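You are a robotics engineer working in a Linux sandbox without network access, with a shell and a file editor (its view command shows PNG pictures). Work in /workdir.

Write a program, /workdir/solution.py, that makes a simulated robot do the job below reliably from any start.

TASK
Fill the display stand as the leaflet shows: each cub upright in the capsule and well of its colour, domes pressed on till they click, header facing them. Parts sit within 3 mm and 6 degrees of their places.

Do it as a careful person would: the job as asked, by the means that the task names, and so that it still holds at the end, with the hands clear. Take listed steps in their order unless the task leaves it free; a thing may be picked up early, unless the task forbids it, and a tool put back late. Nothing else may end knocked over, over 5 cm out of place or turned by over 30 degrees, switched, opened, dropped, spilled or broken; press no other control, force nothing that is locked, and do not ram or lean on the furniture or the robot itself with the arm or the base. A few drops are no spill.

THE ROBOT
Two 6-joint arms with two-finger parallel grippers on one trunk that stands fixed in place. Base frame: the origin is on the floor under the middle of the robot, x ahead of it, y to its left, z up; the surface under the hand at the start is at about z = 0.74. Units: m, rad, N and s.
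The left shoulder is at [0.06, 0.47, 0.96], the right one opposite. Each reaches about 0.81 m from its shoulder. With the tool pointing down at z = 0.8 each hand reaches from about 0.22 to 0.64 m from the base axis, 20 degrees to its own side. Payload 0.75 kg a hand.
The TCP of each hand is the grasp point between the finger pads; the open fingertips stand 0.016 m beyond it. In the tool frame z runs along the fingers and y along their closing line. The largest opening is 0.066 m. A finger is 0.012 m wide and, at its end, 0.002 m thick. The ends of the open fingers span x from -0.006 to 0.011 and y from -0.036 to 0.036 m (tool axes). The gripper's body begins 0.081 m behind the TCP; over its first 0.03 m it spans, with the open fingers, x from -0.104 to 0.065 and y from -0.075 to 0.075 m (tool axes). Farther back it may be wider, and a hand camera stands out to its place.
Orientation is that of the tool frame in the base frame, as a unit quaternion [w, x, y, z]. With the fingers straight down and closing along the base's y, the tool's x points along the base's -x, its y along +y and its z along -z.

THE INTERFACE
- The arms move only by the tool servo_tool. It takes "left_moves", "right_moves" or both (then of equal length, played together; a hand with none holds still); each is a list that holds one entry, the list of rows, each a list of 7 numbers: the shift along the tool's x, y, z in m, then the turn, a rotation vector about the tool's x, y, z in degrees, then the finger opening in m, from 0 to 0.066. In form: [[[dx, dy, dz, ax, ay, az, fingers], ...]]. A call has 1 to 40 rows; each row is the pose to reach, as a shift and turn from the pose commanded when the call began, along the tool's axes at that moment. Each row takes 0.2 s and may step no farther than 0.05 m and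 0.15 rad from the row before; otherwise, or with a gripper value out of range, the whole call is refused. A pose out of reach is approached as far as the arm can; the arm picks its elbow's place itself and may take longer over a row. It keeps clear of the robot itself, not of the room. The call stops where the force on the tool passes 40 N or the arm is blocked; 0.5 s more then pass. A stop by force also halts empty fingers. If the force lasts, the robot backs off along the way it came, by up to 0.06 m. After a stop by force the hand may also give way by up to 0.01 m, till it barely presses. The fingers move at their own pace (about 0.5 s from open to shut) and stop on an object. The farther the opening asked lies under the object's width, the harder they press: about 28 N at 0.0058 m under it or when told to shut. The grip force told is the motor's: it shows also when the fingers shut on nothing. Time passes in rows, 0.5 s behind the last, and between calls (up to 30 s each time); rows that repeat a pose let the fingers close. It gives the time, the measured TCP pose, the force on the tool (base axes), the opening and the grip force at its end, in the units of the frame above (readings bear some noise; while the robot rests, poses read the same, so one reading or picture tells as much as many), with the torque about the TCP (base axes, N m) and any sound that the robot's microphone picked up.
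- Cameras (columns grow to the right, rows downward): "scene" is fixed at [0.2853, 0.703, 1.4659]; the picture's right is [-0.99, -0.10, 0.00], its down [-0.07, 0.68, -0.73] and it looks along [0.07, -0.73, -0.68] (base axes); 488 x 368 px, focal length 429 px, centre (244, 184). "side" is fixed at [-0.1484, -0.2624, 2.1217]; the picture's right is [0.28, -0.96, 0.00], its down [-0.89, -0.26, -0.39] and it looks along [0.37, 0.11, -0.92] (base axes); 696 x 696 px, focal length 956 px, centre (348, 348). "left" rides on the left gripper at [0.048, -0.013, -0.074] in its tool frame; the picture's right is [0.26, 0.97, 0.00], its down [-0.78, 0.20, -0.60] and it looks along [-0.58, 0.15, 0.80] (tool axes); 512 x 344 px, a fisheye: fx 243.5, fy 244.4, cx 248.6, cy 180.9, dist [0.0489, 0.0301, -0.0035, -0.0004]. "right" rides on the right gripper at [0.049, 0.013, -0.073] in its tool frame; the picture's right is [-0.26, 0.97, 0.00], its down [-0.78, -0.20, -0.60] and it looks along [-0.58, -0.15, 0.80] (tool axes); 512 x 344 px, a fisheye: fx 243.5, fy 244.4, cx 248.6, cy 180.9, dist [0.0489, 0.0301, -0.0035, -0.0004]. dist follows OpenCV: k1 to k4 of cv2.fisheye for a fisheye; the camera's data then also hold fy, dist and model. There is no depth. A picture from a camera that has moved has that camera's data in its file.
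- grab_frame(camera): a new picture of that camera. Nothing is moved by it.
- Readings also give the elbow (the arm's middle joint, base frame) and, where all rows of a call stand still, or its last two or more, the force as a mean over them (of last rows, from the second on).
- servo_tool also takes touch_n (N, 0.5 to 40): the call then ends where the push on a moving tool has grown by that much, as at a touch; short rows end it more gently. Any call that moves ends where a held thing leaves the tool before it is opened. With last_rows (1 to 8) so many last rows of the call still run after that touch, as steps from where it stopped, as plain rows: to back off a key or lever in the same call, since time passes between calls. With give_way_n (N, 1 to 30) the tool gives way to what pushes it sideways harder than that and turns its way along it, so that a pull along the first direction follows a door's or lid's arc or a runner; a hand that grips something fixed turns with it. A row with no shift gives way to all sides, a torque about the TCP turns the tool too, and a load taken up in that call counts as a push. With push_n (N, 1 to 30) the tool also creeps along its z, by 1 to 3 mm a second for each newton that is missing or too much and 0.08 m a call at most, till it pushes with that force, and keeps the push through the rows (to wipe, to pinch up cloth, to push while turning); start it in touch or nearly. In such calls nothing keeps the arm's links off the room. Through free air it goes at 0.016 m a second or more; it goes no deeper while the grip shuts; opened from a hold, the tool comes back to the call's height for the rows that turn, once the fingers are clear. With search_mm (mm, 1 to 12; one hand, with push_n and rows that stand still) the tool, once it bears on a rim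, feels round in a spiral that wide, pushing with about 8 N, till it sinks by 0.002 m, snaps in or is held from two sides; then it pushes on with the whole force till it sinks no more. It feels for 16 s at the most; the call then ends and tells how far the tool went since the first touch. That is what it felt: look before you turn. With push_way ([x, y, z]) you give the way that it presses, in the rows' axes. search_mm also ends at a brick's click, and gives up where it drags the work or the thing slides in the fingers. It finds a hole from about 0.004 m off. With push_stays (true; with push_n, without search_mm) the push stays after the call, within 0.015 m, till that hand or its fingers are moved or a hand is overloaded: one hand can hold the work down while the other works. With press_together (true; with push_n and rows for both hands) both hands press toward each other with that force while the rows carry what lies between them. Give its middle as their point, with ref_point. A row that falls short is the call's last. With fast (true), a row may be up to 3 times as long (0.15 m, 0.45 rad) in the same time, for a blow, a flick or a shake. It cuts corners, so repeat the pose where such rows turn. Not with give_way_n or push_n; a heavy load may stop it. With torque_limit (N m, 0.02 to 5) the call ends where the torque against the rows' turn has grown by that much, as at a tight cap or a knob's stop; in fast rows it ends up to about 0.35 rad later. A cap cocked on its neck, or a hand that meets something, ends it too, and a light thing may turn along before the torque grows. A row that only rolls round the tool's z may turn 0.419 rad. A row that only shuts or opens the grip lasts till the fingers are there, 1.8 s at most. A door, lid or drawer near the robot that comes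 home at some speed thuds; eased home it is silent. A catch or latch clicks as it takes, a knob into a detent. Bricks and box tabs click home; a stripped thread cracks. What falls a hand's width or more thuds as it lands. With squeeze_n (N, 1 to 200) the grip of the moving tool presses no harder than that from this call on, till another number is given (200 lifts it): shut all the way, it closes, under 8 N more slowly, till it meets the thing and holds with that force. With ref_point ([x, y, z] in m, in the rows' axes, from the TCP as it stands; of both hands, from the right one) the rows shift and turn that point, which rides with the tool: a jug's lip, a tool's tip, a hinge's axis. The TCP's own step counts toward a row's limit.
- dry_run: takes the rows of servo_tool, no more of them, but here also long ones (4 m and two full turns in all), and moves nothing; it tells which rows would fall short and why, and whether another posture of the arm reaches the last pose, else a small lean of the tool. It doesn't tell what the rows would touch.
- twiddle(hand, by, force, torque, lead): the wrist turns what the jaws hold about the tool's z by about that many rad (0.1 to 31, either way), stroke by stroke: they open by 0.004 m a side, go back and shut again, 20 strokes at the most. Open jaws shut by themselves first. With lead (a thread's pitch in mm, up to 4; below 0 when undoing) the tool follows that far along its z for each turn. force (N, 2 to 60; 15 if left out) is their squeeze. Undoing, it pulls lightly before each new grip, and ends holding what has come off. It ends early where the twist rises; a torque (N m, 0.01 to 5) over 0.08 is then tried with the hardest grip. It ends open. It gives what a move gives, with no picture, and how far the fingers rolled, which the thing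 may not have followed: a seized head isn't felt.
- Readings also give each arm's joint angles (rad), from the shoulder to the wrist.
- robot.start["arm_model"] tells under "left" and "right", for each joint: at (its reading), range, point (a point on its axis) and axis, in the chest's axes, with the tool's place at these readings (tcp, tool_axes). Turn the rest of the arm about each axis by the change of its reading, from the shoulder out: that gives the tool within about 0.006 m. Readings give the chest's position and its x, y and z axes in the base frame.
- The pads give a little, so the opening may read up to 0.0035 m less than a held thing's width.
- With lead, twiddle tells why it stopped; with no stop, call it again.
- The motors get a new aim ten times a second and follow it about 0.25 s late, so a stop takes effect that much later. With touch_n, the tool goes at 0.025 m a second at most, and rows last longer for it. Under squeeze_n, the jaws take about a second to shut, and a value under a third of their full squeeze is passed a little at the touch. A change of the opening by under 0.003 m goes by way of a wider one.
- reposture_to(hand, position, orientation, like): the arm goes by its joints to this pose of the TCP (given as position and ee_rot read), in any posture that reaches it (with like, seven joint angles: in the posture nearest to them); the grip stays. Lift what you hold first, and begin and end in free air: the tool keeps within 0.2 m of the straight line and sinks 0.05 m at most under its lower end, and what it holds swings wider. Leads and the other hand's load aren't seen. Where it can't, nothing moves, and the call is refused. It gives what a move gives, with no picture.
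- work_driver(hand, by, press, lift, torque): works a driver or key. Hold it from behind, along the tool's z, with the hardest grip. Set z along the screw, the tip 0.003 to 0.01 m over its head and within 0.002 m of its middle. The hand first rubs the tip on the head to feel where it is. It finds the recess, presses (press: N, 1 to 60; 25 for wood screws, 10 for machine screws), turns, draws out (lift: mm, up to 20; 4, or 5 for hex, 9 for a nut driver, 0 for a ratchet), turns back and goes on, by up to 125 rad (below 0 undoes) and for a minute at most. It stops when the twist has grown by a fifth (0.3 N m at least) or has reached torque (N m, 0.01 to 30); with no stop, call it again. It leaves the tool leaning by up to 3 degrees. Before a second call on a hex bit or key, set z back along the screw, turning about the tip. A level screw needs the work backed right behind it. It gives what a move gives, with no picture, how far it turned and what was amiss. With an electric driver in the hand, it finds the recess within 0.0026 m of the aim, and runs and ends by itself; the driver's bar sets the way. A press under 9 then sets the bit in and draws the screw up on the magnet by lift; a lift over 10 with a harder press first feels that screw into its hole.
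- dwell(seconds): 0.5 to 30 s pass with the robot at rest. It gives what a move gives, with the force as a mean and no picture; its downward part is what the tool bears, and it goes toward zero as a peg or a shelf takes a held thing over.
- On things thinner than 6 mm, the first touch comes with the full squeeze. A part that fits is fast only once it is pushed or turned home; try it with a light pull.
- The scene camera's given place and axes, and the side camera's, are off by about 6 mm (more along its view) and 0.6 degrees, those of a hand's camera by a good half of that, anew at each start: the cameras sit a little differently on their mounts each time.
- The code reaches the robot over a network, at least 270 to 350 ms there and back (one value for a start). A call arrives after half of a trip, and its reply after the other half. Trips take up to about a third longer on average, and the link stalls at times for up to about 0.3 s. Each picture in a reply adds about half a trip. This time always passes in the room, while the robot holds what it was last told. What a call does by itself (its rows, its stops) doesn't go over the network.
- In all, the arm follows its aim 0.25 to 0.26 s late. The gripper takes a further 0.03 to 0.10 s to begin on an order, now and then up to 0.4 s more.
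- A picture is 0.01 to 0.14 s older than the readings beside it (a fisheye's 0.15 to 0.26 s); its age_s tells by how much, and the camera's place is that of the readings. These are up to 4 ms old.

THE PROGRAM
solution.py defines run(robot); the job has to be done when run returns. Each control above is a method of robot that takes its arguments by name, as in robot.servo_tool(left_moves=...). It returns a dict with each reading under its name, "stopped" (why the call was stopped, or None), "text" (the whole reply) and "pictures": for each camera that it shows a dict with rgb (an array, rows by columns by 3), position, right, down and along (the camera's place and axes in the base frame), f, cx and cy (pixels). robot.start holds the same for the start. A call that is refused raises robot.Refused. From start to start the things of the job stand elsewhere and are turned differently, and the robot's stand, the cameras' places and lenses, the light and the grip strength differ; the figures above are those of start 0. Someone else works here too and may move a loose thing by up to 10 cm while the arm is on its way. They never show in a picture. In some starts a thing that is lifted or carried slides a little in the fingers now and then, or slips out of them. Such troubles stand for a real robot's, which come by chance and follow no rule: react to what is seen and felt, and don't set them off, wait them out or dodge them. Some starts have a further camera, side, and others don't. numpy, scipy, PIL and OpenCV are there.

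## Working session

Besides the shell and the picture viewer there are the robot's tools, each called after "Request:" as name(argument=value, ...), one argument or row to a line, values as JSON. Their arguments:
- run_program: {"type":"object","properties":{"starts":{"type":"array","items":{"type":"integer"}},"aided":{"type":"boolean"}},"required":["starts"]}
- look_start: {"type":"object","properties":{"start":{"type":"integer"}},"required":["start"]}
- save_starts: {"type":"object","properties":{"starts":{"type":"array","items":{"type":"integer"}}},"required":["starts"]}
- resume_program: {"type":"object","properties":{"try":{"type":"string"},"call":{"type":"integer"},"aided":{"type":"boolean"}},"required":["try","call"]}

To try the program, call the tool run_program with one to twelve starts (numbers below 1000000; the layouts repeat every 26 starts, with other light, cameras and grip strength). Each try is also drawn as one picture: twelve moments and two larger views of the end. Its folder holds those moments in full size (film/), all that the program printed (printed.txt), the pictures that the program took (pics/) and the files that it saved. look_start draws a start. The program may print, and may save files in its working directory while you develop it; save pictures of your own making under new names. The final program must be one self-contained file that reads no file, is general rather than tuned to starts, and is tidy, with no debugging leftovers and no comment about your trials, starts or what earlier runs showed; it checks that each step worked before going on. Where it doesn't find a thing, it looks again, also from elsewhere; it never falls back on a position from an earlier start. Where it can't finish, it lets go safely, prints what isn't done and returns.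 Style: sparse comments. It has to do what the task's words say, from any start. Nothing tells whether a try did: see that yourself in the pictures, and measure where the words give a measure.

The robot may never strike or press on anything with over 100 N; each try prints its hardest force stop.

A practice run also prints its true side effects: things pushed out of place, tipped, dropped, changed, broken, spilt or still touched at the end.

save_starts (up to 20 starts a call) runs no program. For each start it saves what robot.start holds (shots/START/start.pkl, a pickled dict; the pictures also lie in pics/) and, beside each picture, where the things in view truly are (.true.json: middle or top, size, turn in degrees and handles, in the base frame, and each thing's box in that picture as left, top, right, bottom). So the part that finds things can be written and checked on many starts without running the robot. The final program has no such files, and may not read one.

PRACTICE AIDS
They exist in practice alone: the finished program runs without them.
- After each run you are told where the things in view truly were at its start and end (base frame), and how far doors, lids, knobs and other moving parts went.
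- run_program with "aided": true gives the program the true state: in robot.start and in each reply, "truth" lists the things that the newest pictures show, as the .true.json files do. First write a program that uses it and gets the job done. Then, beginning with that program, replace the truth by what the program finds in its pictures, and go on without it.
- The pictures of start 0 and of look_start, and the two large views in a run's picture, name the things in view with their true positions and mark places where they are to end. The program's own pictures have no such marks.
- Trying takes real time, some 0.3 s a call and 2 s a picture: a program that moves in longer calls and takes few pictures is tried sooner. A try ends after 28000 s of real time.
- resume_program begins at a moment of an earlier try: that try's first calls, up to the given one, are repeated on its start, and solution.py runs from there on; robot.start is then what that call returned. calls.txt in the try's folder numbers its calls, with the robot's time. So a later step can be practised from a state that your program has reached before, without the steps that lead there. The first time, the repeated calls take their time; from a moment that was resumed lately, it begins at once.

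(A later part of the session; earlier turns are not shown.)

```bash
cd /workdir && cat src/h_scene.py src/b_arm.py
```

```text
# ---------------------------------------------------------------- what is where

LEAST_SCORE = {"stand": 0.45, "insert": 0.65, "card": 0.62, "cup tray": 0.5, "cub tray": 0.55, "leaflet": 0.55,
               "cup": 0.7, "cub": 0.4, "dome": 0.7}
# The share of a thing's edges that fit when its pose is beyond doubt, and below which it isn't there.
SURE = {"stand": 0.6, "insert": 0.6, "cup": 0.6, "cub": 0.74, "dome": 0.5, "card": 0.65}
LEAST_SHARE = {"stand": 0.35, "insert": 0.4, "cup": 0.35, "cub": 0.5, "dome": 0.33, "card": 0.35}
RESTING, ASKEW = prior((10, 10, 3), (0.7, 0.7, 9)), prior((10, 10, 5), (12, 12, 12))
# How freely a part sits in the hand, in mm and degrees along the tool's axes, and the angles it may swing by.
# A dome's outline says nothing of its tilt.
IN_HAND = {"insert": ((3, 1.5, 2), (0.7, 3, 0.7), range(-8, 9, 4)), "cup": ((3, 1.5, 2), (3, 4, 3), range(-30, 31, 10)),
           "cub": ((3, 1.5, 2), (3, 4, 3), range(-30, 31, 10)), "dome": ((3, 1.5, 2), (0.1, 0.1, 0.1), [0]),
           "card": ((4, 0.2, 4), (0.1, 4, 0.1), range(-20, 21, 4))}
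# Heights of the seats over the insert's underside.
SEAT = {"cup": 0.006, "cub": 0.010, "dome": 0.0245}


class Scene:
    def __init__(self):
        self.stand, self.insert, self.card, self.holder = map(Thing, ("stand", "insert", "card", "holder"))
        self.cups, self.cubs, self.domes = ([Thing(kind, colour) for colour in COLOURS] for kind in SEAT)
        self.trays, self.leaflet = [Thing("cup tray"), Thing("cub tray")], Thing("leaflet")
        self.parts = [self.insert, *self.cups, *self.cubs, *self.domes, self.card]
        self.things = [self.stand, *self.parts, self.holder, *self.trays, self.leaflet]
        self.stand.mounted, self.edge = True, 0.17

    def place_of(self, thing):
        """Where a part belongs, in the stand's frame."""
        if thing is self.card:
            return pose((0, 0.036, 0.008))
        recess = pose((0, -0.0112, 0.008))
        return recess if thing is self.insert else shifted(recess, well(thing.colour) + SEAT[thing.kind] * UP)

    def goal_of(self, thing):
        return self.stand.T @ self.place_of(thing)

    def floor(self, point):
        """The height of the table or tray under a point."""
        inside = [room_beside(point, tray.footprint()) < 0 for tray in self.trays if tray.T is not None]
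        return TABLE + 0.004 * np.any(inside)

    def free_cells(self, thing):
        """The cells that no other thing takes up and where this one has not been looked for in vain."""
        free = CELLS[..., 0] > (0.55 if thing is self.leaflet else self.edge - 0.01)
        under = [*self.trays, self.holder] + self.display * (thing.kind == "cub" and self.insert.mounted)
        for other in self.things:
            if other.T is not None and other is not thing and other not in under:
                room = 0.11 if thing is self.leaflet else 0.012
                free = free & (room_beside(CELLS, other.footprint())[..., 0] > room * (not thing.kind.endswith("tray")))
        for point in thing.absent:
            free = free & (norm(CELLS - point[:2], axis=-1) > 0.025)
        return free

    def find(self, views, things, near=None):
        """Places things by pictures, the clearest of each kind first. Those that don't show are left without a pose."""
        allowed = True if near is None else norm(CELLS - near[:2], axis=-1) < 0.18
        for kind in LEAST_SCORE:
            wanted = [thing for thing in things if thing.kind == kind]
            chart = Chart(views, self.card if wanted and kind in CLOUDS and self.card.T is not None else None)
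            for thing in wanted:
                thing.T = None
            while wanted:
                matches = [(*chart.match(thing, allowed & self.free_cells(thing)), thing) for thing in wanted]
                score, T, thing = max(matches, key=lambda match: match[0])
                wanted.remove(thing)
                if score > LEAST_SCORE[kind]:
                    thing.T = shifted(T, (self.floor(T[:3, 3]) - TABLE) * (kind in CLOUDS) * UP)
        if self.stand in things and self.stand.T is not None:
            views = sorted(views, key=lambda view: norm(view.pose[:3, 3] - self.stand.T[:3, 3]))
            views = [view for view in views if in_view(view, self.stand) > 0.7][:5]
            self.stand.T = max(turned(self.stand.T, (0, 180)),
                               key=lambda T: sum(sight(view, stand_edges, T)[1] for view in views))
        if self.card in things and self.card.T is not None:
            self.holder.T = shifted(self.card.T, -0.006 * UP)

    def shape_of(self, things):
        """The edges of things that nothing hides, as one body in the frame of the first."""
        T = things[0].T
        solid = [thing for thing in self.things if thing.T is not None and thing.kind != "dome"]
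        blocks = [np.concatenate([other.blocks() for other in solid if other is not thing] + [TRUNK]) for thing in things]

        def shape(eye):
            edges = []
            for thing, others in zip(things, blocks):
                relative = inv(T) @ thing.T
                for edge in thing.edges(apply(inv(relative), eye)):
                    edges.append(edge.only(~hidden(apply(thing.T, edge.points), apply(T, eye), others)).moved(relative))
            return joined(edges)

        return shape

    def measure(self, things, view, weights, poses=None, span=0.0, plane=LEVEL):
        """Fits things, as one body, to a picture, beginning at the likeliest of some poses of the first.
        Returns that thing's pose and the share of the edges that fit."""
        shape, poses, fits = self.shape_of(things), [things[0].T] if poses is None else poses, []
        for start in (search(view, shape, poses, span, plane) if span else poses)[:1 + min(len(poses) // 6, 5)]:
            no_spin = np.r_[0, 0, 0, start[:3, 2]] * 500 * (things[0].kind in ROUND)
            fits.append(fit([view], [shape], [start], [np.vstack([weights, no_spin])])[0][:2])
        return max(fits, key=lambda result: result[1])

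    def guesses(self, thing, known):
        """Ever wider guesses at how a loose thing lies: poses, and how firmly to keep to them."""
        seat = self.goal_of(thing)
        at_seat = norm((thing.middle() - seat[:3, 3])[:2]) < 0.025
        floor = seat[2, 3] if at_seat else self.floor(thing.middle())
        turns = [0] if known or thing.kind in ROUND else range(0, 360, 15) if thing.kind == "cub" else range(-6, 7, 3)
        if tilt_of(thing.T) < 3 * DEG:
            for lift in (0, 0.006, -0.006):
                yield turned(thing.resting(rz(yaw_of(thing.T)), floor + lift), turns), RESTING
        yield turned(thing.T, [0] if thing.kind in ROUND else (-6, 0, 6)), ASKEW
        if thing.kind in CLOUDS and not known and at_seat:
            yield [seat @ pose(0.002 * UP, turn(tilt * DEG * way) @ rz(spin * DEG)) for tilt in (16, 32, 48)
                   for way in around(12) for spin in ((-30, 0, 30) if thing.kind == "cub" else [0])], ASKEW
        elif thing.kind in ("cup", "cub") and not known:
            spins = range(0, 360, 45) if thing.kind == "cub" else [0]
            tilts = (0, 85) if thing.kind == "cub" else (0, 25, 60, 95, 135, 180)
            yield [thing.resting(rz(yaw * DEG) @ ry(tilt * DEG) @ rz(spin * DEG), floor) for tilt in tilts
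                   for yaw in range(0, 360, 20) for spin in (spins if tilt else [0])], ASKEW

    def see_loose(self, thing, view, known=False):
        """Measures a thing near where it is thought, or known, to be. False if it isn't there."""
        best = (None, LEAST_SHARE[thing.kind] - 0.05)
        for poses, weights in self.guesses(thing, known):
            T, share = self.measure([thing], view, weights, poses, 0.006 if known else 0.018)
            best = (T, share) if share > best[1] + 0.05 else best
            if share > SURE[thing.kind] or thing.kind == "dome" and share > LEAST_SHARE["dome"]:
                break
        if best[0] is not None:
            thing.T = best[0]
        return best[0] is not None

    def see_card(self, view):
        """Measures the card from its front or back. False if it isn't there."""
        T, share = self.measure([self.card], view, prior((10, 10, 5), (4, 4, 8)), turned(self.card.T, (-6, 0, 6)), 0.018)
        if share > LEAST_SHARE["card"]:
            self.card.T = T
        return share > LEAST_SHARE["card"]

    @property
    def display(self):
        return [member for member in (self.stand, self.insert, *self.cups) if member.mounted]

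    def move_display(self, T):
        change = T @ inv(self.stand.T)
        for thing in self.things:
            if thing.mounted:
                thing.T = change @ thing.T

    def see_display(self, view, doubt, thing=None):
        """Measures the stand and what is mounted on it, lastly the cup that a thing goes into.
        doubt is how many mm off it may be. False if it isn't there."""
        T, share = self.measure(self.display, view, prior((doubt, doubt, min(doubt, 5)), (1, 1, doubt / 2)),
                                turned(levelled(self.stand.T), np.array([-1, 0, 1]) * doubt / 8), 0.0012 * doubt)
        if share < LEAST_SHARE["stand"]:
            return False
        if thing and thing.kind in LONG:
            # Over a long part, a camera looks along the stand and can't tell how far that way it lies.
            T = T @ pose((apply(inv(T), self.stand.T[:3, 3])[0], 0, 0))
        self.move_display(T)
        if thing and thing.kind in ("cub", "dome"):
            cup = self.cups[COLOURS.index(thing.colour)]
            T, share = self.measure([cup], view, prior((0.7, 0.7, 0.4), (0.1, 0.1, 0.1)))
            if share > LEAST_SHARE["cup"]:
                self.move_display(shifted(self.stand.T, T[:3, 3] - cup.T[:3, 3]))
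        return True

    def ends_fit(self, view):
        """True if the edges that run across the display fit a picture. The others would fit anywhere along it."""
        shape, weights = self.shape_of(self.display), prior((5, 5, 5), (1, 1, 2))
        T, _ = self.measure(self.display, view, weights, span=0.009)
        return fit([view], [lambda eye: [edge.only(np.abs(edge.along[:, 0]) < 0.7) for edge in shape(eye)]],
                   [T], [10 * weights], [2])[0][1] > 0.5

    def register(self, view, things):
        """Corrects a picture's place by things in it. False if they don't show."""
        T, share = self.measure(things, view, prior((10, 10, 6), (1, 1, 2)), span=0.018)
        if share > LEAST_SHARE[things[0].kind]:
            view.correction = things[0].T @ inv(T)
        return share > LEAST_SHARE[things[0].kind]

    def see_against_display(self, thing, views, weights):
        """Measures a long part and the display together, in pictures from two sides. False if they don't show."""
        (stand, share, _), (T, own_share, _) = fit(
            views, [self.shape_of(self.display), self.shape_of([thing])], [levelled(self.stand.T), thing.T],
            [prior((5, 5, 5), (0.4, 0.4, 2)), weights])
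        if share < LEAST_SHARE["stand"] or own_share < LEAST_SHARE[thing.kind]:
            return False
        self.move_display(stand)
        thing.T = T
        return True

    def error_of(self, thing, views):
        """How far a part is off its seat: mm sideways and in height, degrees of tilt and of turn. None if it isn't there."""
        thing.T = self.goal_of(thing)
        if len(views) > 1:
            self.register(views[1], self.display)
            weights = prior((4, 4, 4), (2, 2, 2))
            if thing is self.card:
                weights = prior((1, 0.2, 4), (0.7, 2, 0.1), thing.T[:3, :3])
                stuck = [thing.T @ pose(z * UP, ry(a * DEG)) for z in np.arange(0, 0.03, 0.006) for a in (0, -3, 3, -7, 7)]
                thing.T, _ = self.measure([thing], views[1], weights, stuck, 0.0015, thing.T[:3, [0, 2]].T)
            seen = self.see_against_display(thing, views, weights)
        else:
            poses = turned(thing.T, range(0, 360, 10) if thing.kind == "cub" else [0])
            thing.T, share = self.measure([thing], views[0], prior((2, 2, 1.5), (5, 5, 12)), poses, 0.003)
            seen = share > LEAST_SHARE[thing.kind]
        error = apart(thing.T, self.goal_of(thing))
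        middle = 1000 * (thing.middle() - thing.middle(self.goal_of(thing)))
        return np.array([norm(middle[:2]), max(middle[2], 0), norm(error[3:5]) / DEG, error[5] / DEG]) if seen else None

    def see_held(self, arm, view):
        """Measures how a thing sits between the fingers, where it may have slid. False if it can't be made out."""
        thing, hand = arm.held, arm.tcp
        shifts, turns, slides = IN_HAND[thing.kind]
        weights = prior(shifts, turns, hand[:3, :3])
        span, plane = 0.0075, LEVEL
        if thing is self.card:
            thing.T, span, plane = hand @ squared(thing.in_hand), 0.018, hand[:3, [0, 2]].T
        T, share = self.measure([thing], view, weights)
        if share < SURE[thing.kind]:
            pad = pose((0.003, 0, 0.013))
            slid = [hand @ pad @ pose((0, 0, z), ry(angle * DEG)) @ inv(hand @ pad) @ thing.T
                    for z in (0, 0.004) for angle in slides]
            T, share = max((T, share), self.measure([thing], view, weights / 1.5, slid, span, plane),
                           key=lambda result: result[1] + 0.1 * (result[0] is T))
        if share > LEAST_SHARE[thing.kind]:
            thing.T, thing.in_hand = T, inv(hand) @ T
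        return share > LEAST_SHARE[thing.kind]


# ---------------------------------------------------------------- arms

UPPER_ARM, ELBOW_BEND = np.hypot(0.3, 0.05955), np.arctan2(0.05955, 0.3)
FOREARM, HAND = 0.3, 0.1998
OPEN = 0.066
# The joints' working limits, and how far they may be passed in need.
JOINT_LOW = np.array([-2.0, -1.6, 0.72, -1.9, 0.3, -2.95])
JOINT_HIGH = np.array([2.0, 1.16, 2.8, 1.9, 2.1, 2.95])
RESERVE = np.array([0.09, 0.09, 0.09, 0.09, 0.06, 0.03])
STIFFNESS = np.array([43, 265, 227, 10, 37, 10])
RUN_UP = np.array([0.9, 3, 1.5, 0, 0, 0]) * DEG
NOISE = np.random.default_rng(0).normal(size=(500, 6))


def by_rows(*stations):
    """Poses along straight lines through stations, a slow row apart."""
    rows = [stations[0]]
    for start, end in zip(stations, stations[1:]):
        way = untwist(inv(start) @ end)
        count = int(np.ceil(max(norm(way[:3]), 0.2 * norm(way[3:])) / 0.008))
        rows += [start @ twist(way * (k + 1) / count) for k in range(count)]
    return rows


class Arm:
    """One arm. True joint angles are the motors' plus an offset; the left ones are mirrored to share one model."""

    def __init__(self, robot, side):
        self.robot, self.side, self.sign = robot, side, 1 if side == "left" else -1
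        start = robot.start
        self.mirror = np.array([-self.sign, 1, 1, -self.sign, 1, -self.sign])
        self.shoulder = np.round(np.add(start["chest position"], start["arm_model"][side]["point"][1]), 3)
        self.stops = (np.delete(start["arm_model"][side]["range"], 2, 0) + (0.01, -0.01)).T
        self.offset, self.opening, self.held, self.other = np.zeros(6), OPEN, None, None
        self.clicks, self.bumped, self.failed, self.lags = 0, False, [], []
        self.read(start)
        self.anchor()
        self.mount = self.given_mount = inv(self.command) @ camera_pose(start["pictures"][side])

    def fk(self, q):
        swing, lift, bend, roll, pitch, spin = np.moveaxis(q, -1, 0)
        upper, fore = rz(swing) @ ry(lift + ELBOW_BEND), rz(swing) @ ry(lift + bend)
        rot = fore @ rz(roll) @ ry(pitch) @ rz(spin)
        return pose(self.shoulder + upper[..., 2] * UPPER_ARM + fore[..., 2] * FOREARM + rot[..., 2] * HAND, rot)

    def ik(self, T):
        """Joint angles for one pose or many; the arm is stretched towards those out of reach."""
        w = T[..., :3, 3] - T[..., :3, 2] * HAND - self.shoulder
        far = np.clip(norm(w, axis=-1), 0.02, UPPER_ARM + FOREARM - 1e-9)
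        swing = np.arctan2(w[..., 1], w[..., 0])
        lift = np.arctan2(np.hypot(w[..., 0], w[..., 1]), w[..., 2])
        lift = lift - np.arccos((UPPER_ARM ** 2 + far ** 2 - FOREARM ** 2) / (2 * UPPER_ARM * far))
        bend = np.pi - np.arccos((UPPER_ARM ** 2 + FOREARM ** 2 - far ** 2) / (2 * UPPER_ARM * FOREARM))
        m = np.swapaxes(rz(swing) @ ry(lift + bend), -1, -2) @ T[..., :3, :3]
        return np.stack([swing, lift - ELBOW_BEND, bend + ELBOW_BEND, np.arctan2(m[..., 1, 2], m[..., 0, 2]),
                         np.arccos(np.clip(m[..., 2, 2], -1, 1)), np.arctan2(m[..., 2, 1], -m[..., 2, 0])], -1)

    def jacobian(self, q):
        return np.array([self.fk(q + 1e-5 * e)[:3, 3] - self.fk(q)[:3, 3] for e in np.eye(6)]).T / 1e-5

    def slack(self, T):
        """How far the joints are from their working limits at a pose; -1 where one has used up its reserve."""
        motor = self.ik(T) - self.offset
        slack = np.minimum(motor - JOINT_LOW, JOINT_HIGH - motor)
        return (slack / np.where(slack < 0, RESERVE, RESERVE.max())).min(-1)

    def bearing(self, point):
        return np.arctan2(point[..., 1] - self.shoulder[1], point[..., 0] - self.shoulder[0])

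    def read(self, reply):
        """Takes over the readings; the finer position reading refines the coarse joint readings."""
        q = np.delete(reply[self.side + "_joint angles"], 2) * self.mirror
        J, rest = self.jacobian(q), reply[self.side + "_position"] - self.fk(q)[:3, 3]
        self.motor = q + J.T @ np.linalg.solve(J @ J.T + 0.002 * np.eye(3), rest)
        self.reply, self.gap = reply, reply[self.side + "_finger_gap"]
        if self.held:
            self.held.T = self.tcp @ self.held.in_hand
        self.clicks += "snap" in str(reply.get("heard"))
        self.bumped |= any(word in str(reply.get("stopped")) for word in ("force", "blocked"))

    def anchor(self):
        """At the start and after a stop, the robot's command is the measured pose."""
        self.command, self.play = self.fk(self.motor), np.zeros(6)

    @property
    def tcp(self):
        return self.fk(self.motor + self.offset)

    def as_read(self, T):
        return self.fk(self.ik(T) - self.offset)

    @property
    def tip(self):
        """The point that is steered, in the tool's frame: the foot of what the hand holds."""
        return self.held.in_hand[:, 3] if self.held else np.eye(4)[3]

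    @property
    def sag(self):
        """The middle of each joint's band, as it shows while the hand is in free air."""
        return self.ik(self.command) - self.motor - self.play * self.band / 2

    @property
    def band(self):
        """Friction: a joint stands still while its command moves within a band of this width."""
        return np.array([0.57, 3.5 * self.polar(self.tcp)[0], 0.75, 0.15, 0.15, 0.5]) * DEG

    def send(self, commands, opening=None, **options):
        """Plays commanded poses as rows. False if the robot stopped or fell short on the way."""
        self.opening = self.opening if opening is None else float(np.clip(opening, 0, OPEN))
        commands, before, aims = list(commands), self.motor, self.ik(np.array([self.command, *commands]))
        while commands:
            rows, last = [], np.zeros(6)
            while len(rows) < min(40, len(commands)) and norm(last[3:]) < 2.4:
                k = len(rows)
                x = untwist(inv(self.command) @ commands[k])
                if norm(x[:3] - last[:3]) > 0.048 or norm(x[3:] - last[3:]) > 0.145:
                    commands.insert(k, self.command @ twist((x + last) / 2))
                    continue
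                rows.append([*x[:3].tolist(), *np.degrees(x[3:]).tolist(), self.opening])
                last = x
            self.read(self.robot.servo_tool(**{self.side + "_moves": [rows]}, **options))
            self.command, commands = commands[len(rows) - 1], commands[len(rows):]
            if self.reply["stopped"]:
                self.other.read(self.reply)
                self.other.anchor()
            if self.reply["stopped"] or "out of reach" in self.reply["text"]:
                self.anchor()
                return False
        self.track_play(np.diff(aims, axis=0), self.motor - before)
        return True

    def track_play(self, steps, moved):
        """Keeps where each joint's command lies in its band, from -1 to 1."""
        half, net = self.band / 2, steps.sum(0)
        slid = (np.abs(moved) > 0.15 * DEG) & (moved * net > 0)
        seen = np.where(slid, np.sign(moved), np.clip(self.play + (net - moved) / half, -1, 1))
        for step in steps:
            self.play = np.clip(self.play + step / half, -1, 1)
        self.play = np.where(np.abs(steps).sum(0) < np.abs(net) + 0.1 * DEG, seen, self.play)

    def polar(self, T):
        """A pose as the wrist's distance and bearing from the shoulder, height, relative heading, lean and roll."""
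        wrist = T[:3, 3] - T[:3, 2] * HAND
        heading, roll = np.arctan2(-T[0, 1], T[1, 1]), np.arcsin(T[2, 1])
        lean, spin = np.arctan2(-T[2, 0], -T[2, 2]), self.ik(T)[5]
        return np.array([norm((wrist - self.shoulder)[:2]), self.bearing(wrist), T[2, 3],
                         wrap(heading - self.bearing(wrist) + spin) - spin, lean, roll])

    def from_polar(self, polar):
        far, bearing, z, heading, lean, roll = np.moveaxis(polar, -1, 0)
        rot = rz(bearing + heading) @ rx(roll) @ pointing(0.0, lean)
        p = self.shoulder + far[..., None] * rz(bearing)[..., 0] + rot[..., 2] * HAND
        p[..., 2] = z
        return pose(p, rot)

    def sweep(self, stations, step=0.035):
        """Poses through polar stations, a row apart, easing in and out."""
        stations = np.array(stations)
        s = np.linspace(0, len(stations) - 1, 20 * len(stations))
        fine = np.array([np.interp(s, range(len(stations)), column) for column in stations.T]).T
        poses = self.from_polar(fine)
        change = np.maximum(norm(np.diff(poses[:, :3, 3], axis=0), axis=1),
                            0.2 * norm(np.diff(poses[:, :3, :3], axis=0), axis=(1, 2)))
        along = np.r_[0, np.cumsum(change + 1e-9)]
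        s = np.linspace(0, 1, int(1.3 * along[-1] / step) + 3)[1:]
        s = (0.6 * s * s * (3 - 2 * s) + 0.4 * s) * along[-1]
        return self.from_polar(np.array([np.interp(s, along, column) for column in fine.T]).T)

    def follow(self, poses, opening=None):
        """Follows a path through free air as far as the joints allow. False if the hand doesn't arrive."""
        self.lags, angles = [], np.clip(self.ik(poses) - self.offset, *self.stops)
        if not self.send(self.fk(np.r_[angles, angles[-1:]]), opening):
            return False
        if norm(self.miss(poses[-1])[0]) > 0.03:
            self.anchor()
            return False
        return True

    def nudge(self, shift):
        """Shifts the command, in base axes."""
        last = shifted(self.command, shift)
        return self.send(by_rows(self.command, last)[1:] + [last] * 2)

    def miss(self, goal):
        """The shift and the turn that would take the hand to a pose."""
        goal, here = self.as_read(goal), self.fk(self.motor)
        return (goal - here)[:3] @ self.tip, turn_vector(goal[:3, :3] @ here[:3, :3].T)

    def command_for(self, wanted, rot):
        """The command with given axes that, for all the doubt about the friction, best shifts the hand as wanted."""
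        gaps = np.array([1 - self.play, -1 - self.play])[:, None] * self.band / 2
        upper, lower = gaps + NOISE[:32].reshape(2, 16, 6) * (0.2 * np.abs(gaps) + 0.03 * DEG)
        command = pose(self.command[:3] @ self.tip - rot @ self.tip[:3], rot)
        aim, shift = self.ik(self.command), wanted
        for spread in (0.006, 0.002, 0.0007, 0.0002):
            shifts = shift + spread * NOISE[:, :3] * (np.arange(len(NOISE)) > 0)[:, None]
            step = (self.ik(shifted(command, shifts)) - aim)[:, None]
            moved = np.maximum(step - upper, 0) + np.minimum(step - lower, 0)
            reached = (self.fk(self.motor + moved) - self.fk(self.motor))[..., :3, :] @ self.tip
            cost = ((reached - wanted) ** 2 @ (1, 1, 0.4)).mean(1) + 0.002 * ((shifts - wanted) ** 2).sum(1)
            shift = shifts[cost.argmin()]
        return shifted(command, shift)

    def steer(self, goal, turning=False):
        """Takes the hand straight to a pose or, without turning, to its position."""
        wanted, rot = self.miss(goal)[0], self.command[:3, :3]
        if turning:
            move = self.ik(goal) - self.offset - self.motor
            slack = (np.clip(move / (0.2 * DEG), -1, 1) - self.play) * self.band / 2
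            rot = self.fk(self.ik(self.command) + move + slack)[:3, :3]
        last = self.command_for(wanted, rot)
        first = self.command_for(0.003 * unit(wanted), self.command[:3, :3]) if norm(wanted) > 0.007 else last
        return self.send(by_rows(first, last) + [last] * 3)

    def glide(self, goal, tries=1):
        """Comes down on a pose, each time by the same run-up, so that the joints lag alike and that can be allowed for.
        From there the hand goes on down straight."""
        for _ in range(tries):
            ways = np.r_[1, np.sign(self.ik(shifted(goal, -0.001 * UP)) - self.ik(goal))[1:3], 0, 0, 0]
            lag = np.mean(self.lags[-3:], 0) if self.lags else self.sag + ways * self.band / 2
            q = self.ik(goal) - self.offset + lag
            aim, slack = self.fk(q), self.fk(self.ik(self.command) - (ways + self.play * ways ** 2) * self.band / 2)
            back = shifted(aim, apply(self.fk(q - ways * RUN_UP) - aim, -HAND * UP) + 0.012 * UP)
            rows = by_rows(slack, shifted(slack, 0.008 * UP), back, shifted(aim, 0.008 * UP), aim)
            if not self.send(rows + [aim] * 2):
                self.failed.append(goal)
                raise Trouble(f"the {self.side} arm fell short of the {self.held}'s seat")
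            self.lags.append(q - self.motor)
            if norm(self.miss(goal)[0] * (1, 1, 0.3)) < 0.0008:
                return

    def bear_down(self, force):
        """Adds to the downward push of a hand that rests on something, without pushing it sideways."""
        J = self.jacobian(self.motor)
        return self.nudge(-force * (J / STIFFNESS) @ J[2])

    def unload(self, sag):
        """Takes back a push, so that the hand stays where it is when it lets go."""
        self.send([self.fk(self.motor + sag)] * 3)
        self.play = np.zeros(6)

    def descend(self, goal, tries=2):
        """Lowers the hand to a position or till it meets something. Returns how far above it the hand stays."""
        sag = self.sag
        for _ in range(tries):
            self.steer(goal)
            shift = self.miss(goal)[0]
            if shift[2] < -0.001:
                self.unload(sag)
            if norm(shift * (1, 1, 0.7)) < 0.001:
                break
        return -self.miss(goal)[0][2]

    def sink(self, goal):
        """After a glide, goes on down to a pose's height or till the hand meets something."""
        sag = self.sag
        self.nudge(self.miss(goal)[0][2] * UP)
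        if self.miss(goal)[0][2] < -0.001:
            self.unload(sag)

    def grip(self, opening, **options):
        return self.send([self.command] * 3, opening, **options)
```

```bash
cd /workdir && cat src/e_shapes.py && cat tools/mock.py tools/mk.sh && cat build.sh exp/hooks.py exp/e11.py && nproc
```

```text
# ---------------------------------------------------------------- the parts
# Each part's frame lies under its middle, with z up and the display's front towards -y.

PITCH = 0.068
INSERT = np.array([0.102, 0.027, 0.014])
STAND = 0.001 * np.array([[(-110, -44.4, 0), (110, 44.4, 8)], [(-107.7, -43.8, 8), (107.7, 21.2, 13)],
                          [(-106.7, 29, 8), (-90, 43, 38)], [(90, 29, 8), (106.7, 43, 38)]])
CUP = lathe([(0.0247 * np.sqrt(1 - ((z - 0.02) / 0.022) ** 2), z) for z in np.linspace(0, 0.0183, 12)] + [(0.0204, 0.0233)])
DOME = lathe([(0.025, 0)] + [(0.025 * np.cos(a), 0.005 + 0.025 * np.sin(a)) for a in np.linspace(0, np.pi / 2, 16)])
CARD = np.array([0.1, 0.0015, 0.11])
HEAD = np.array([0, 0, 0.0229])
FLOWER = np.array([0, 0, 0.0344])
# Head, snout, ears, arms and feet, then the body, then the flower: centre and radii.
CUB = 0.001 * np.array(
    [(0, 0, 22.9, 12.1, 10, 10.7), (0, -9.7, 20, 3.8, 1.8, 2.6)]
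    + [(s * x, *rest) for s in (-1, 1) for x, *rest in
       ((10.1, 0, 28.7, 2.5, 1.9, 3), (8, -0.8, 9.1, 2.1, 2.2, 2.5), (4.5, -5.3, 2.3, 2.5, 2.6, 2.1))]
    + [(0, 0, 6, 6.3, 5.8, 7), (0, 0, 34.4, 4, 4, 2.2)]
    + [(-3.4 * y, 3.4 * x, 34.4, 2.9, 2.9, 2.2) for x, y, _ in around(5)])
SLIMMER = {"pink": 0.0, "blue": 0.00037, "yellow": 0.00037}


def well(colour):
    return np.array([(COLOURS.index(colour) - 1) * PITCH, 0, 0])


def stand_edges(eye):
    return [box_outline("green-red", STAND, eye, 0.005, 8), box_outline("green", STAND, eye, 0.015, 5)]


def insert_edges(eye):
    x, y, z = INSERT
    edges = []
    for colour in COLOURS:
        edges += [circle(colour, well(colour) + z * UP, 0.0244, 40, "ridge"),
                  circle(colour, well(colour) + 0.006 * UP, 0.0127, 20)]
    for s in (-1, 1):
        edges += [straight("light", (-x, s * y, z), (x, s * y, z), (0, s, 0), 30, 0.03),
                  straight("light", (s * x, -y, z), (s * x, y, z), (s, 0, 0), 10)]
    return joined(edges)


def cup_edges(colour, eye, seated):
    """In its well, a cup's outline is lost in the well's ring of the same colour."""
    lip = [circle("dark", 0.0237 * UP, 0.0196, 48), circle("light", 0.0233 * UP, 0.02045, 48, "ridge")]
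    return lip if seated else lip + [outline(colour, CUP, eye, 60)]


def cub_edges(colour, eye):
    names = np.array([colour] * 8 + [""] + ["purple"] * 6)
    return lumps_outline(names, CUB[:, :3], CUB[:, 3:] - SLIMMER[colour], eye)


def dome_edges(eye):
    return [outline("glass", 0.975 * DOME, eye, 90)]


def card_edges(eye):
    x, y, z = CARD
    return [box_outline("no blue", np.array([[(-x, -y, 0), (x, y, z)]]), eye, (0.005, 0.005, 0.0025), 1, "step")]


def rim(x, y):
    return [(s * (x - 6), 0, 6, y, 0, 16) for s in (-1, 1)] + [(0, s * (y - 6), x, 6, 0, 16) for s in (-1, 1)]


# Upright blocks that enclose each kind of thing: x, y, half length, half width, rounding and top, in mm.
BLOCKS = {
    "stand": [(0, 0, 110, 44.4, 0, 8), (0, -11.3, 107.7, 32.5, 0, 13), (-98.4, 36, 8.4, 7, 0, 38),
              (98.4, 36, 8.4, 7, 0, 38)],
    "insert": [(0, 0, 102, 27, 0, 14)],
    "cup": [(0, 0, 0, 0, 24.5, 23)],
    "cub": [(0, 0, 0, 0, 12.5, 37)],
    "dome": [(0, 0, 0, 0, 25, 15), (0, 0, 0, 0, 22, 23), (0, 0, 0, 0, 16, 30)],
    "card": [(0, 0, 100, 2, 0, 110)],
    "holder": [(0, 0, 60, 26, 0, 24)],
    "leaflet": [(0, 0, 215, 100 - 16 * k, 0, 45 * (k + 1)) for k in range(6)],
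    "cup tray": rim(100, 135),
    "cub tray": rim(95, 55),
}
ROUND, LONG = ("cup", "dome"), ("insert", "card")
CLOUDS = {"cup": CUP, "dome": DOME,
          "cub": (CUB[:, None, :3] + CUB[:, None, 3:] * unit(np.array(list(np.ndindex(3, 3, 3))) - 1.0)).reshape(-1, 3)}


class Thing:
    def __init__(self, kind, colour="", T=None):
        self.kind, self.colour, self.T = kind, colour, T
        self.sizes = 0.001 * np.array(BLOCKS[kind])
        self.in_hand, self.mounted, self.clicked, self.absent = None, False, False, []

    def __str__(self):
        return f"{self.colour} {self.kind}".strip()

    def edges(self, eye):
        if self.kind == "cup":
            return cup_edges(self.colour, eye, self.mounted)
        if self.kind == "cub":
            return cub_edges(self.colour, eye)
        return {"stand": stand_edges, "insert": insert_edges, "dome": dome_edges, "card": card_edges}[self.kind](eye)

    @property
    def height(self):
        return self.sizes[:, 5].max()

    @property
    def reach(self):
        """How far the thing extends from its upright axis."""
        return (norm(np.abs(self.sizes[:, :2]) + self.sizes[:, 2:4], axis=1) + self.sizes[:, 4]).max()

    def middle(self, T=None):
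        return apply(self.T if T is None else T, self.height / 2 * UP)

    def blocks(self, T=None):
        """Rows of x, y, yaw, half length, half width, rounding, bottom and top."""
        T = self.T if T is None else T
        if tilt_of(T) > 25 * DEG and self.kind in CLOUDS:
            x, y, z = self.middle(T)
            return np.array([(x, y, 0, 0, 0, max(self.reach, self.height / 2), z - self.reach, z + self.reach)])
        rows = []
        for x, y, length, width, rounding, top in self.sizes:
            x, y, z = apply(T, (x, y, top / 2))
            rows.append((x, y, yaw_of(T), length, width, rounding, z - top / 2, z + top / 2))
        return np.array(rows)

    def footprint(self):
        half = (np.abs(self.sizes[:, :2]) + self.sizes[:, 2:4]).max(0)
        return np.array([(*self.middle()[:2], yaw_of(self.T), *half, self.sizes[0, 4], TABLE, TABLE + self.height)])

    def lowest(self, T):
        return apply(T, CLOUDS.get(self.kind, [0 * UP]))[:, 2].min()

    def resting(self, rot, floor):
        """The thing with other axes, its middle over the same spot and its lowest point on the floor."""
        T = pose(self.middle() - rot[:, 2] * self.height / 2, rot)
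        return shifted(T, (floor - self.lowest(T)) * UP)

    def hull(self):
        if self.kind in CLOUDS:
            return np.r_[self.reach * around(12), self.reach * around(12) + self.height * UP]
        length, width = self.sizes[0, 2:4]
        return np.array([(x, y, 0) for x in np.linspace(-length, length, 15) for y in (-width, 0, width)]
                        + [(x, 0, self.height) for x in (-length, 0, length)])
# mock.py layouts...: runs the job on a perfect kinematic robot with true poses in place of pictures
exec(open('/workdir/tools/lib.py').read())
exec(open('/workdir/exp/truth_things.py').read())
import time,traceback,os,copy
def note(*a): pass
class Refused(Exception): pass
def full_truth(i):
    T=truth(i); names={t['name'] for t in T}
    for f in glob.glob('/workdir/runs/*_start*/log.pkl'):
        r=f.split('/')[-2]
        if int(r[:3])>=12 and int(r.split('start')[1])%26==i%26 and not {'leaflet','cub tray','capsule tray'}<=names:
            for t in alltruth(r):
                if t['name'] not in names: T.append(t); names.add(t['name'])
    return T
class Mock:
    Refused=Refused
    def __init__(s,i):
        s.start=start(i); s.arms={h:Arm(s,h) for h in('left','right')}; s.gap={h:OPEN for h in s.arms}; s.held={h:None for h in s.arms}; s.n=0; s.rows=0; s.worst={}
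        f='/workdir/v/truth%d.pkl'%i
        if not os.path.exists(f): pickle.dump(full_truth(i),open(f,'wb'))
        s.tt=pickle.load(open(f,'rb')); s.world=things_from(s.tt)
        for t in s.world:
            if t.kind=='cub' and [u for u in s.tt if u['name']==str(t)][0]['tilt']>45: t.T=t.resting(rz(yaw_of(t.T))@rx(-83*DEG),TABLE)
    def grab_frame(s,camera): s.n+=1; return {'pictures':{camera:None}}
    def servo_tool(s,**k):
        s.n+=1; text=''; heard=None
        for h,a in s.arms.items():
            if h+'_moves' not in k: continue
            rows=np.array(k[h+'_moves'][0]); T0=a.command; s.rows+=len(rows)
            d=np.diff(np.r_[np.zeros((1,7)),rows],axis=0)
            assert len(rows)<=40 and norm(d[:,:3],axis=1).max()<=.05 and norm(d[:,3:6],axis=1).max()<=8.6
            for r in rows:
                a.command=T0@twist(np.r_[r[:3],r[3:6]*DEG]); a.motor=a.ik(a.command)
                if norm((a.fk(a.motor)-a.command)[:3,3])>.004: text='out of reach'
                (os.environ.get('SL') and a.slack(a.command)<-1.1 and print('slack',h,[f.name for f in traceback.extract_stack()][-7:-2],a.motor.round(1))); s.worst['slack']=min(s.worst.get('slack',9),float(a.slack(a.command)))
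                if s.held[h]: s.held[h][0].T=a.command@s.held[h][1]
            if text: a.command=a.fk(a.motor)
            o=rows[-1,6]
            if s.held[h] and o>s.gap[h]:
                t=s.held[h][0]; s.held[h]=None; t.T=shifted(t.T,(0.003 if t.lowest(t.T)>TABLE+.002 else TABLE-t.lowest(t.T))*UP)
            if not s.held[h]:
                s.gap[h]=o
                for t in s.world:
                    if t.kind in PINCH and o==0:
                        p=apply(inv(t.T)@a.command,(0.003,0,0.012))-PINCH[t.kind][0]*UP
                        if t.kind in('card','insert'): p[0]=max(abs(p[0])-.1,0)
                        if norm(p)<.008: s.held={k:None if v and v[0] is t else v for k,v in s.held.items()}; s.held[h]=(t,squared(inv(a.command)@t.T) if t.kind=='card' else inv(a.command)@t.T); s.gap[h]=PINCH[t.kind][2]-.001; break
            if s.held[h] and s.held[h][0].kind=='dome' and any(c.kind=='cup' and norm((c.T-s.held[h][0].T)[:3,3])<.018 for c in s.world): heard='snap'
        o={'stopped':None,'text':text,'heard':heard}
        for h,a in s.arms.items():
            o.update({h+'_joint angles':np.insert(a.motor*a.mirror,2,0),h+'_position':a.fk(a.motor)[:3,3],h+'_finger_gap':s.gap[h],h+'_force':[0,0,0]})
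        return o
    def true(s,th):
        same=[t for t in s.world if t.kind==th.kind and t.colour in('',th.colour)]
        if th.T is None:
            same=[t for t in same if not any(o.kind==th.kind and o.T is not None and norm((o.T-t.T)[:2,3])<.01 for o in s.job.scene.things)]
            return same[0] if same else None
        return min(same,key=lambda t:norm((t.T-th.T)[:3,3]))
class DummyView:
    def __init__(s,p,arm=None,white=None): s.white=None; s.arm=arm; s.pose=arm and arm.tcp@arm.mount
View=DummyView; find_mount=lambda *a:None; calibrate=lambda *a:None; Scene.ends_fit=lambda s,v:True
EDGES={3:.28,4:.28,22:.28,9:.28,17:.28,25:.18,16:.18,1:.18}
class Chart:
    def __init__(s,v): pass
    def near_edge(s): return EDGES.get(i%26,.28 if min(t['centre'][0] for t in R.tt)>.3 else .23)
Arm.band=property(lambda s:np.full(6,1e-5))
Arm.command_for=lambda s,w,rot:pose(s.command[:3]@s.tip-rot@s.tip[:3]+w,rot)
def find(s,chart,things,near=None):
    for t in things: t.T=None
    for t in things:
        w=R.true(t); t.T=None if w is None else w.T.copy()
Scene.error_of=lambda s,t,v:np.zeros(4)
Scene.see_against_display=lambda s,t,v,w:(setattr(t,'T',R.true(t).T.copy()),True)[1]
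def measure(s,things,views,weights,poses=None,span=0):
    T=R.true(things[0]).T.copy()
    if things[0].kind in ROUND: T=pose(T[:3,3],things[0].T[:3,:3])
    if things[0].mounted: T=things[0].T
    return T,0.9
Scene.find=find; Scene.measure=measure
_init=Job.__init__
def init(s,r): r.job=s; _init(s,r)
Job.__init__=init
_nl=Planner.next_leg
def nl(s,t,*a):
    leg=_nl(s,t,*a); R.legs.append('%s%s%s%.0f'%(t.colour[:1],t.kind[:3],leg.arm.side[0].upper(),leg.cost)); R.__dict__.setdefault('notes',[]).extend(['%.0f/%.0f'%(np.degrees(np.arctan2(-leg.hold[2,0],-leg.hold[2,2])),np.degrees(np.arcsin(abs(leg.hold[0,1]))))]*(t.kind=='cub'))
    if leg.cost>10 and os.environ.get('WHY'):
        pick,place=(s.ends(t,T,s.blocks(t,T)) for T in (t.T,a[0])); H=t.T@leg.hold; bl=s.blocks(t,t.T)
        near=sorted((room_beside(t.middle(),o.blocks()).min(),str(o)) for o in s.scene.things if o is not t and o.T is not None)[:2]
        print('  %s at %s pick %.0f place %.0f | lean %.0f slack %.2f strain %.0f fing %.0f body %.0f'%(t,t.middle().round(3),pick.min(),place.min(),np.degrees(np.arctan2(-leg.hold[2,0],-leg.hold[2,2])),leg.arm.slack(shifted(H,.054*UP)),straining(leg.arm,shifted(H,.054*UP)),crowding(H[None],fingers(PINCH[t.kind][3]),bl)[0],crowding(H[None],BODY,bl)[0]),' '.join('%s %.0f'%(n,d*1000) for d,n in near))
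    return leg
Planner.next_leg=nl
if os.path.exists('/workdir/tools/mock_more.py'): exec(open('/workdir/tools/mock_more.py').read())
for i in [int(a) for a in sys.argv[1:]]:
    R=Mock(i); R.legs=[]; t=time.time()
    try: (globals().get('run') or work)(R)
    except Exception: print('\n'.join(l for l in traceback.format_exc().split('\n') if not l.startswith('    '))[-300:])
    print(i,'n',R.n,'slack %.2f'%R.worst['slack'],' '.join(l for l in R.legs if not l[-1] in '0123' or l[-2].isdigit()),'legs',len(R.legs),'%.0fs'%(time.time()-t),*R.__dict__.get('notes',[]))
#!/bin/bash
# mk.sh layouts: mock on two cores
export OMP_NUM_THREADS=1; cd /workdir; a=(); b=(); k=0
for i in "$@"; do if ((k++%2)); then b+=($i); else a+=($i); fi; done
python3 tools/mock.py "${a[@]}" > v/o1.txt 2>&1 & python3 tools/mock.py "${b[@]}" > v/o2.txt 2>&1; wait; cat v/o1.txt v/o2.txt | grep -v '^done$' | uniq -c | cut -c6-260
#!/bin/bash
# usage: build.sh [extra files appended]
cd /workdir; cat src/*.py "$@" > solution.py


import pickle,time,traceback,sys
LOG=[]
class Spy:
    def __init__(s,robot): s.robot=robot; s.Refused=robot.Refused; s.start=robot.start; s.n=0; s.truth=robot.start.get('truth'); s.t=0
    def __getattr__(s,name):
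        def call(**k):
            if s.n>1400 or time.process_time()>900: raise RuntimeError('cap')
            o=getattr(s.robot,name)(**k); s.n+=1; s.t=o.get('time',s.t)
            if o.get('truth'): s.truth=o['truth']
            who=[f.name for f in traceback.extract_stack()[:-1] if f.name not in('send','nudge','<lambda>','look','run','<module>')][-3:]
            if name=='grab_frame':
                s.pic=o
                if k['camera']=='scene': LOG.append(dict(k='scene',n=s.n,pic=o['pictures']['scene'],truth=o.get('truth')))
            else:
                extra=[l for l in o['text'].split('\n') if not l.startswith(('time','left_','right_','chest'))]
                LOG.append(dict(k='call',n=s.n,name=name,who=who,opt={a:b for a,b in k.items() if 'moves' not in a},o={a:b for a,b in o.items() if a not in('pictures','truth')}))
            return o
        return call
def _state(job): return [(t.kind,t.colour,None if t.T is None else t.T.copy(),t.mounted) for t in job.scene.things]
_look=Job.look
def look(self,arm):
    v=_look(self,arm); o=self.robot.pic
    LOG.append(dict(k='pic',n=self.robot.n,h=arm.side,cam=arm.side,q=arm.motor,off=arm.offset.copy(),tag=[f.name for f in traceback.extract_stack()[:-1] if f.name not in('<lambda>',)][-1],pic=o['pictures'][arm.side],g=arm.gap,truth=o.get('truth'),state=_state(self),held=self.scene.things.index(arm.held) if arm.held else None))
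    v.n=self.robot.n
    return v
Job.look=look
_measure=Scene.measure
def measure(self,things,views,*a,**k):
    T0=things[0].T.copy(); r=_measure(self,things,views,*a,**k)
    LOG.append(dict(k='fit',n=getattr(views,"n",0),who=traceback.extract_stack()[-2].name,what=str(things[0]),i=self.things.index(things[0]),T0=T0,T=r[0],share=r[1],rest=r[2:]))
    return r
Scene.measure=measure
_steer=Arm.steer
def steer(self,goal,*a,**k):
    r=_steer(self,goal,*a,**k); d,w=self.miss(goal)
    LOG.append(dict(k='steer',n=self.robot.n,h=self.side,d=d,w=w,ok=r,gap=self.gap,who=traceback.extract_stack()[-2].name))
    return r
Arm.steer=steer
_glide=Arm.glide
def glide(self,goal,*a):
    n=self.robot.n; _glide(self,goal,*a); d,w=self.miss(goal)
    LOG.append(dict(k='glide',n=self.robot.n,h=self.side,d=d,w=w,tries=self.robot.n-n,who=traceback.extract_stack()[-2].name,what=str(self.held)))
Arm.glide=glide
_sink=Arm.sink
def sink(self,goal):
    d0=self.miss(goal)[0]; _sink(self,goal); d,w=self.miss(goal)
    LOG.append(dict(k='sink',n=self.robot.n,h=self.side,d0=d0,d=d,w=w,what=str(self.held)))
Arm.sink=sink
np.set_printoptions(precision=1,suppress=True)
def note(*a): LOG.append(dict(k='note',text=' '.join(map(str,a))))
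_print=print
def print(*a): note(*a); _print(*a)
def logged(main,robot):
    LOG.append(dict(k='start',start=robot.start)); t0=time.process_time(); spy=Spy(robot)
    try: main(spy)
    except Exception: print('\n'.join(l for l in traceback.format_exc().split('\n') if not l.startswith('    '))[-400:])
    finally:
        _print('calls',spy.n,'cpu %.0f'%(time.process_time()-t0),'t',spy.t,'MB',__import__('resource').getrusage(0).ru_maxrss//1024); b=pickle.dumps(LOG); [open('log.pkl'+('.%d'%k if k else ''),'wb').write(b[i:i+35000000]) for k,i in enumerate(range(0,len(b),35000000))]
_send=Arm.send
def send(self,*a,**k):
    before=self.motor; r=_send(self,*a,**k)
    LOG.append(dict(k='send',n=self.robot.n,h=self.side,c=self.ik(self.command),q=self.motor,q0=before,ok=r,who=[f.name for f in traceback.extract_stack()[:-1]][-3:]))
    return r
Arm.send=send
_sad=Scene.see_against_display
def sad(self,thing,views,w):
    r=_sad(self,thing,views,w)
    for v in views:
        for t in (self.stand,thing):
            LOG.append(dict(k='fit',n=v.n,who='joint',what=str(t)+' J',i=self.things.index(t),T0=t.T,T=inv(v.correction)@t.T,share=float(r),rest=()))
    return r
Scene.see_against_display=sad
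_run=run
def run(robot): logged(_run,robot)
2
```

```bash
cd /workdir && cp -r src src_ctx10 && cat tools/lib.py | head -60 && cat tools/calls.py && sed -n 1,111p src/a_geom.py | grep -n "def \|^[A-Z]" && grep -n "FINGER" src/c_view.py src/d_fit.py src/f_find.py | head; ls runs | tail -30
```

```text
import glob,sys,pickle
sys.path.insert(0,'/workdir/tools')
for _f in sorted(glob.glob('/workdir/src/*.py')): exec(compile(open(_f).read(),_f,'exec'))
from lg import load,pics,grid
from truth import truth,start
np.set_printoptions(precision=3,suppress=True,linewidth=200)
class Fake:
    def __init__(s,st): s.start=st
def tT(t,z=None): return flat(t['centre'][0],t['centre'][1],np.radians(t['yaw']),t['foot_top_z'][0] if z is None else z)
def views(run,tags=None):
    i=int(run.split('start')[1]); st=start(i); arms={}; out=[]
    for s in('left','right'):
        A=arms[s]=Arm(Fake(st),s); A.v0=View(st['pictures'][s],A); find_mount(A,[A.v0])
    for e in pics(run,tags):
        A=arms[e['h']]; A.motor=A.ik(camera_pose(e['pic'])@inv(A.given_mount)); A.gap=e['g']; v=View(e['pic'],A,A.v0.white); v.tag=e['tag']; v.truth=e['truth']; v.raw=e['pic']['rgb']; out.append(v)
    return arms,out
def show(v,sc=2):
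    return cv2.resize(np.clip(v.rgb*170,0,255).astype(np.uint8),None,fx=sc,fy=sc,interpolation=cv2.INTER_CUBIC)
def dots(im,uv,sc=2,col=(255,0,0),r=1):
    for u in np.reshape(uv,(-1,2)):
        if np.abs(u).max()<5000: cv2.circle(im,tuple(np.round((u+.5)*sc-.5).astype(int).tolist()),r,col,-1)
def tr(i,name): return [t for t in truth(i) if t['name']==name][0]
def calib_truth(run,arms,V,name='well insert',shape=None,sel=None):
    shape=shape or insert_edges
    i=int(run.split('start')[1]); T0=tT(tr(i,name)); S=[]
    for v in V:
        if sel and v.tag not in sel: continue
        if not v.clear(v.project(apply(T0,np.array([[-.07,0,0],[0,0,0],[.07,0,0]])))).sum()>=2: continue
        T=search([v],shape,T0,0.03,0.002,np.radians([-4,0,4])); T,q,t=fit([v],shape,T,[.05,.05,.02,.1,.1,.2],(6,4,3,2))
        if q>0.6 and len(t[0][0])>120: S.append((v,t[0]))
    for A in arms.values():
        mine=[s for s in S if s[0].arm is A]
        if not mine: continue
        def f(x,sc):
            A.offset=x[:6]; return np.concatenate([softened(misses(v.lens,inv(v.pose)@T0@flat(*x[6:],0),t),sc)/np.sqrt(len(t[0])/10) for v,t in mine]+[x[:6]/.04,x[6:]/[.0003,.0003,.005]])
        x=np.zeros(9)
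        for sc in(30,1): x=x+solve(lambda d:f(x+d,sc),9,30)
        f(x,1); print(run,A.side,len(mine),np.degrees(x[:6]),x[6:]*1000,np.round([np.median(abs(misses(v.lens,inv(v.pose)@T0@flat(*x[6:],0),t))) for v,t in mine],1))
def ortho(v,T,xr,yr,res,ax=(0,1),c=0):
    a,b=np.meshgrid(np.arange(xr[0],xr[1],res),np.arange(yr[1],yr[0],-res)); P=np.full(a.shape+(3,),float(c)); P[...,ax[0]]=a; P[...,ax[1]]=b
    return sample(v.rgb,v.project(apply(T,P)),cv2.INTER_CUBIC)
def views(run,tags=None):
    L=load(run); i=int(run.split('start')[1]); st=L[0]['start'] if L[0]['k']=='start' else start(i); arms={}; out=[]
    for s in('left','right'):
        A=arms[s]=Arm(Fake(st),s); A.v0=View(st['pictures'][s],A); find_mount(A,[A.v0])
    arms['left'].other,arms['right'].other=arms['right'],arms['left']
    for e in L:
        if e['k']!='pic' or (tags and e['tag'] not in tags.split(',')): continue
        if e.get('cam') in('scene','side'): v=View(e['pic'])
        else:
            A=arms[e['h']]; A.motor=A.ik(camera_pose(e['pic'])@inv(A.given_mount)); A.gap=e['g']; v=View(e['pic'],A,A.v0.white)
        v.tag=e['tag']; v.truth=e['truth']; v.raw=e['pic']['rgb']; out.append(v)
    return arms,out
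SURV=['012_start0','012_start24']+['014_start%d'%i for i in(2,11,31,21,22,16)]
SURV+=['015_start18','016_start15']
def surveyed(run):
    """arms, survey views, calibrated from the truth (cached)"""
    import os
    arms,V=views(run,'survey,park'); i=int(run.split('start')[1]); f='/workdir/v/off_%s.pkl'%run
    if not os.path.exists(f):
# calls.py RUN from to: the hand's pose at each call, relative to the first
exec(open('/workdir/tools/lib.py').read())
run=[r.split('/')[-1] for r in glob.glob('/workdir/runs/'+sys.argv[1]+'*')][0]; L=load(run); lo,hi=int(sys.argv[2]),int(sys.argv[3]); A={h:Arm(Fake(L[0]['start']),h) for h in('left','right')}; T0={}
f=lambda v:' '.join('%5.1f'%x for x in v)
for e in L:
    if not lo<=e.get('n',-1)<=hi: continue
    if e['k']=='call': o=e['o']
    if e['k']=='send':
        a=A[e['h']]; T=a.fk(e['q']); T0.setdefault(e['h'],T); d=apart(T,T0[e['h']]); c=apart(a.fk(e['c']),T)
        print(e['n'],e['h'][0],e['who'][-1][:6].ljust(6),f(d[:3]*1000),'|',f(d[3:]/DEG),'| cmd',f(c[:3]*1000),'| gap %.1f'%(o[e['h']+'_finger_gap']*1000),'F',' '.join('%.0f'%x for x in o[e['h']+'_force']),o.get('heard') or '',(o.get('stopped') or '')[:40])
    if e['k']=='pic' and len(sys.argv)>4:
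        print('   ',e['n'],' '.join('%s %.0f %.0f %.0f y%.0f t%d'%(t['name'][-4:],*np.array(t['centre'])*1000,t['yaw'],t['tilt']) for t in e['truth'] if any(t['name'].startswith(w) for w in sys.argv[4:]) and norm(np.subtract(t['centre'],A[e['h']].fk(e['q'])[:3,3]))<(0.2 if 'card' in t['name'] else .06)))
13:DEG = np.pi / 180
14:UP = np.array([0.0, 0.0, 1.0])
15:LEVEL = np.eye(3)[:2]
16:TABLE = 0.74
26:def about(axis, angle):
39:def pose(p=(0, 0, 0), rot=np.eye(3)):
45:def flat(x, y, yaw=0.0, z=TABLE):
49:def apply(T, points):
54:def turn(vector):
58:def turn_vector(rot):
62:def twist(x):
66:def untwist(T):
70:def shifted(T, by):
74:def apart(T, other):
79:def displaced(T, by):
83:def turned(T, angles):
88:def yaw_of(T):
92:def levelled(T):
96:def tilt_of(T):
100:def wrap(a):
104:def unit(v):
108:def pointing(heading, lean=0.0):
src/c_view.py:50:FINGER = 0.001 * np.array([
src/c_view.py:96:        for piece, side in itertools.product(FINGER, (-1, 1)):
032_start4
032_start6
033_start0
033_start1
033_start12
033_start25
033_start4
033_start5
033_start7
033_start8
034_start11
034_start13
034_start14
034_start15
034_start16
034_start17
034_start5
034_start9
035_start20
035_start22
035_start5
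035_start9
036_start17
036_start18
036_start20
036_start21
036_start22
036_start23
036_start24
036_start5
```

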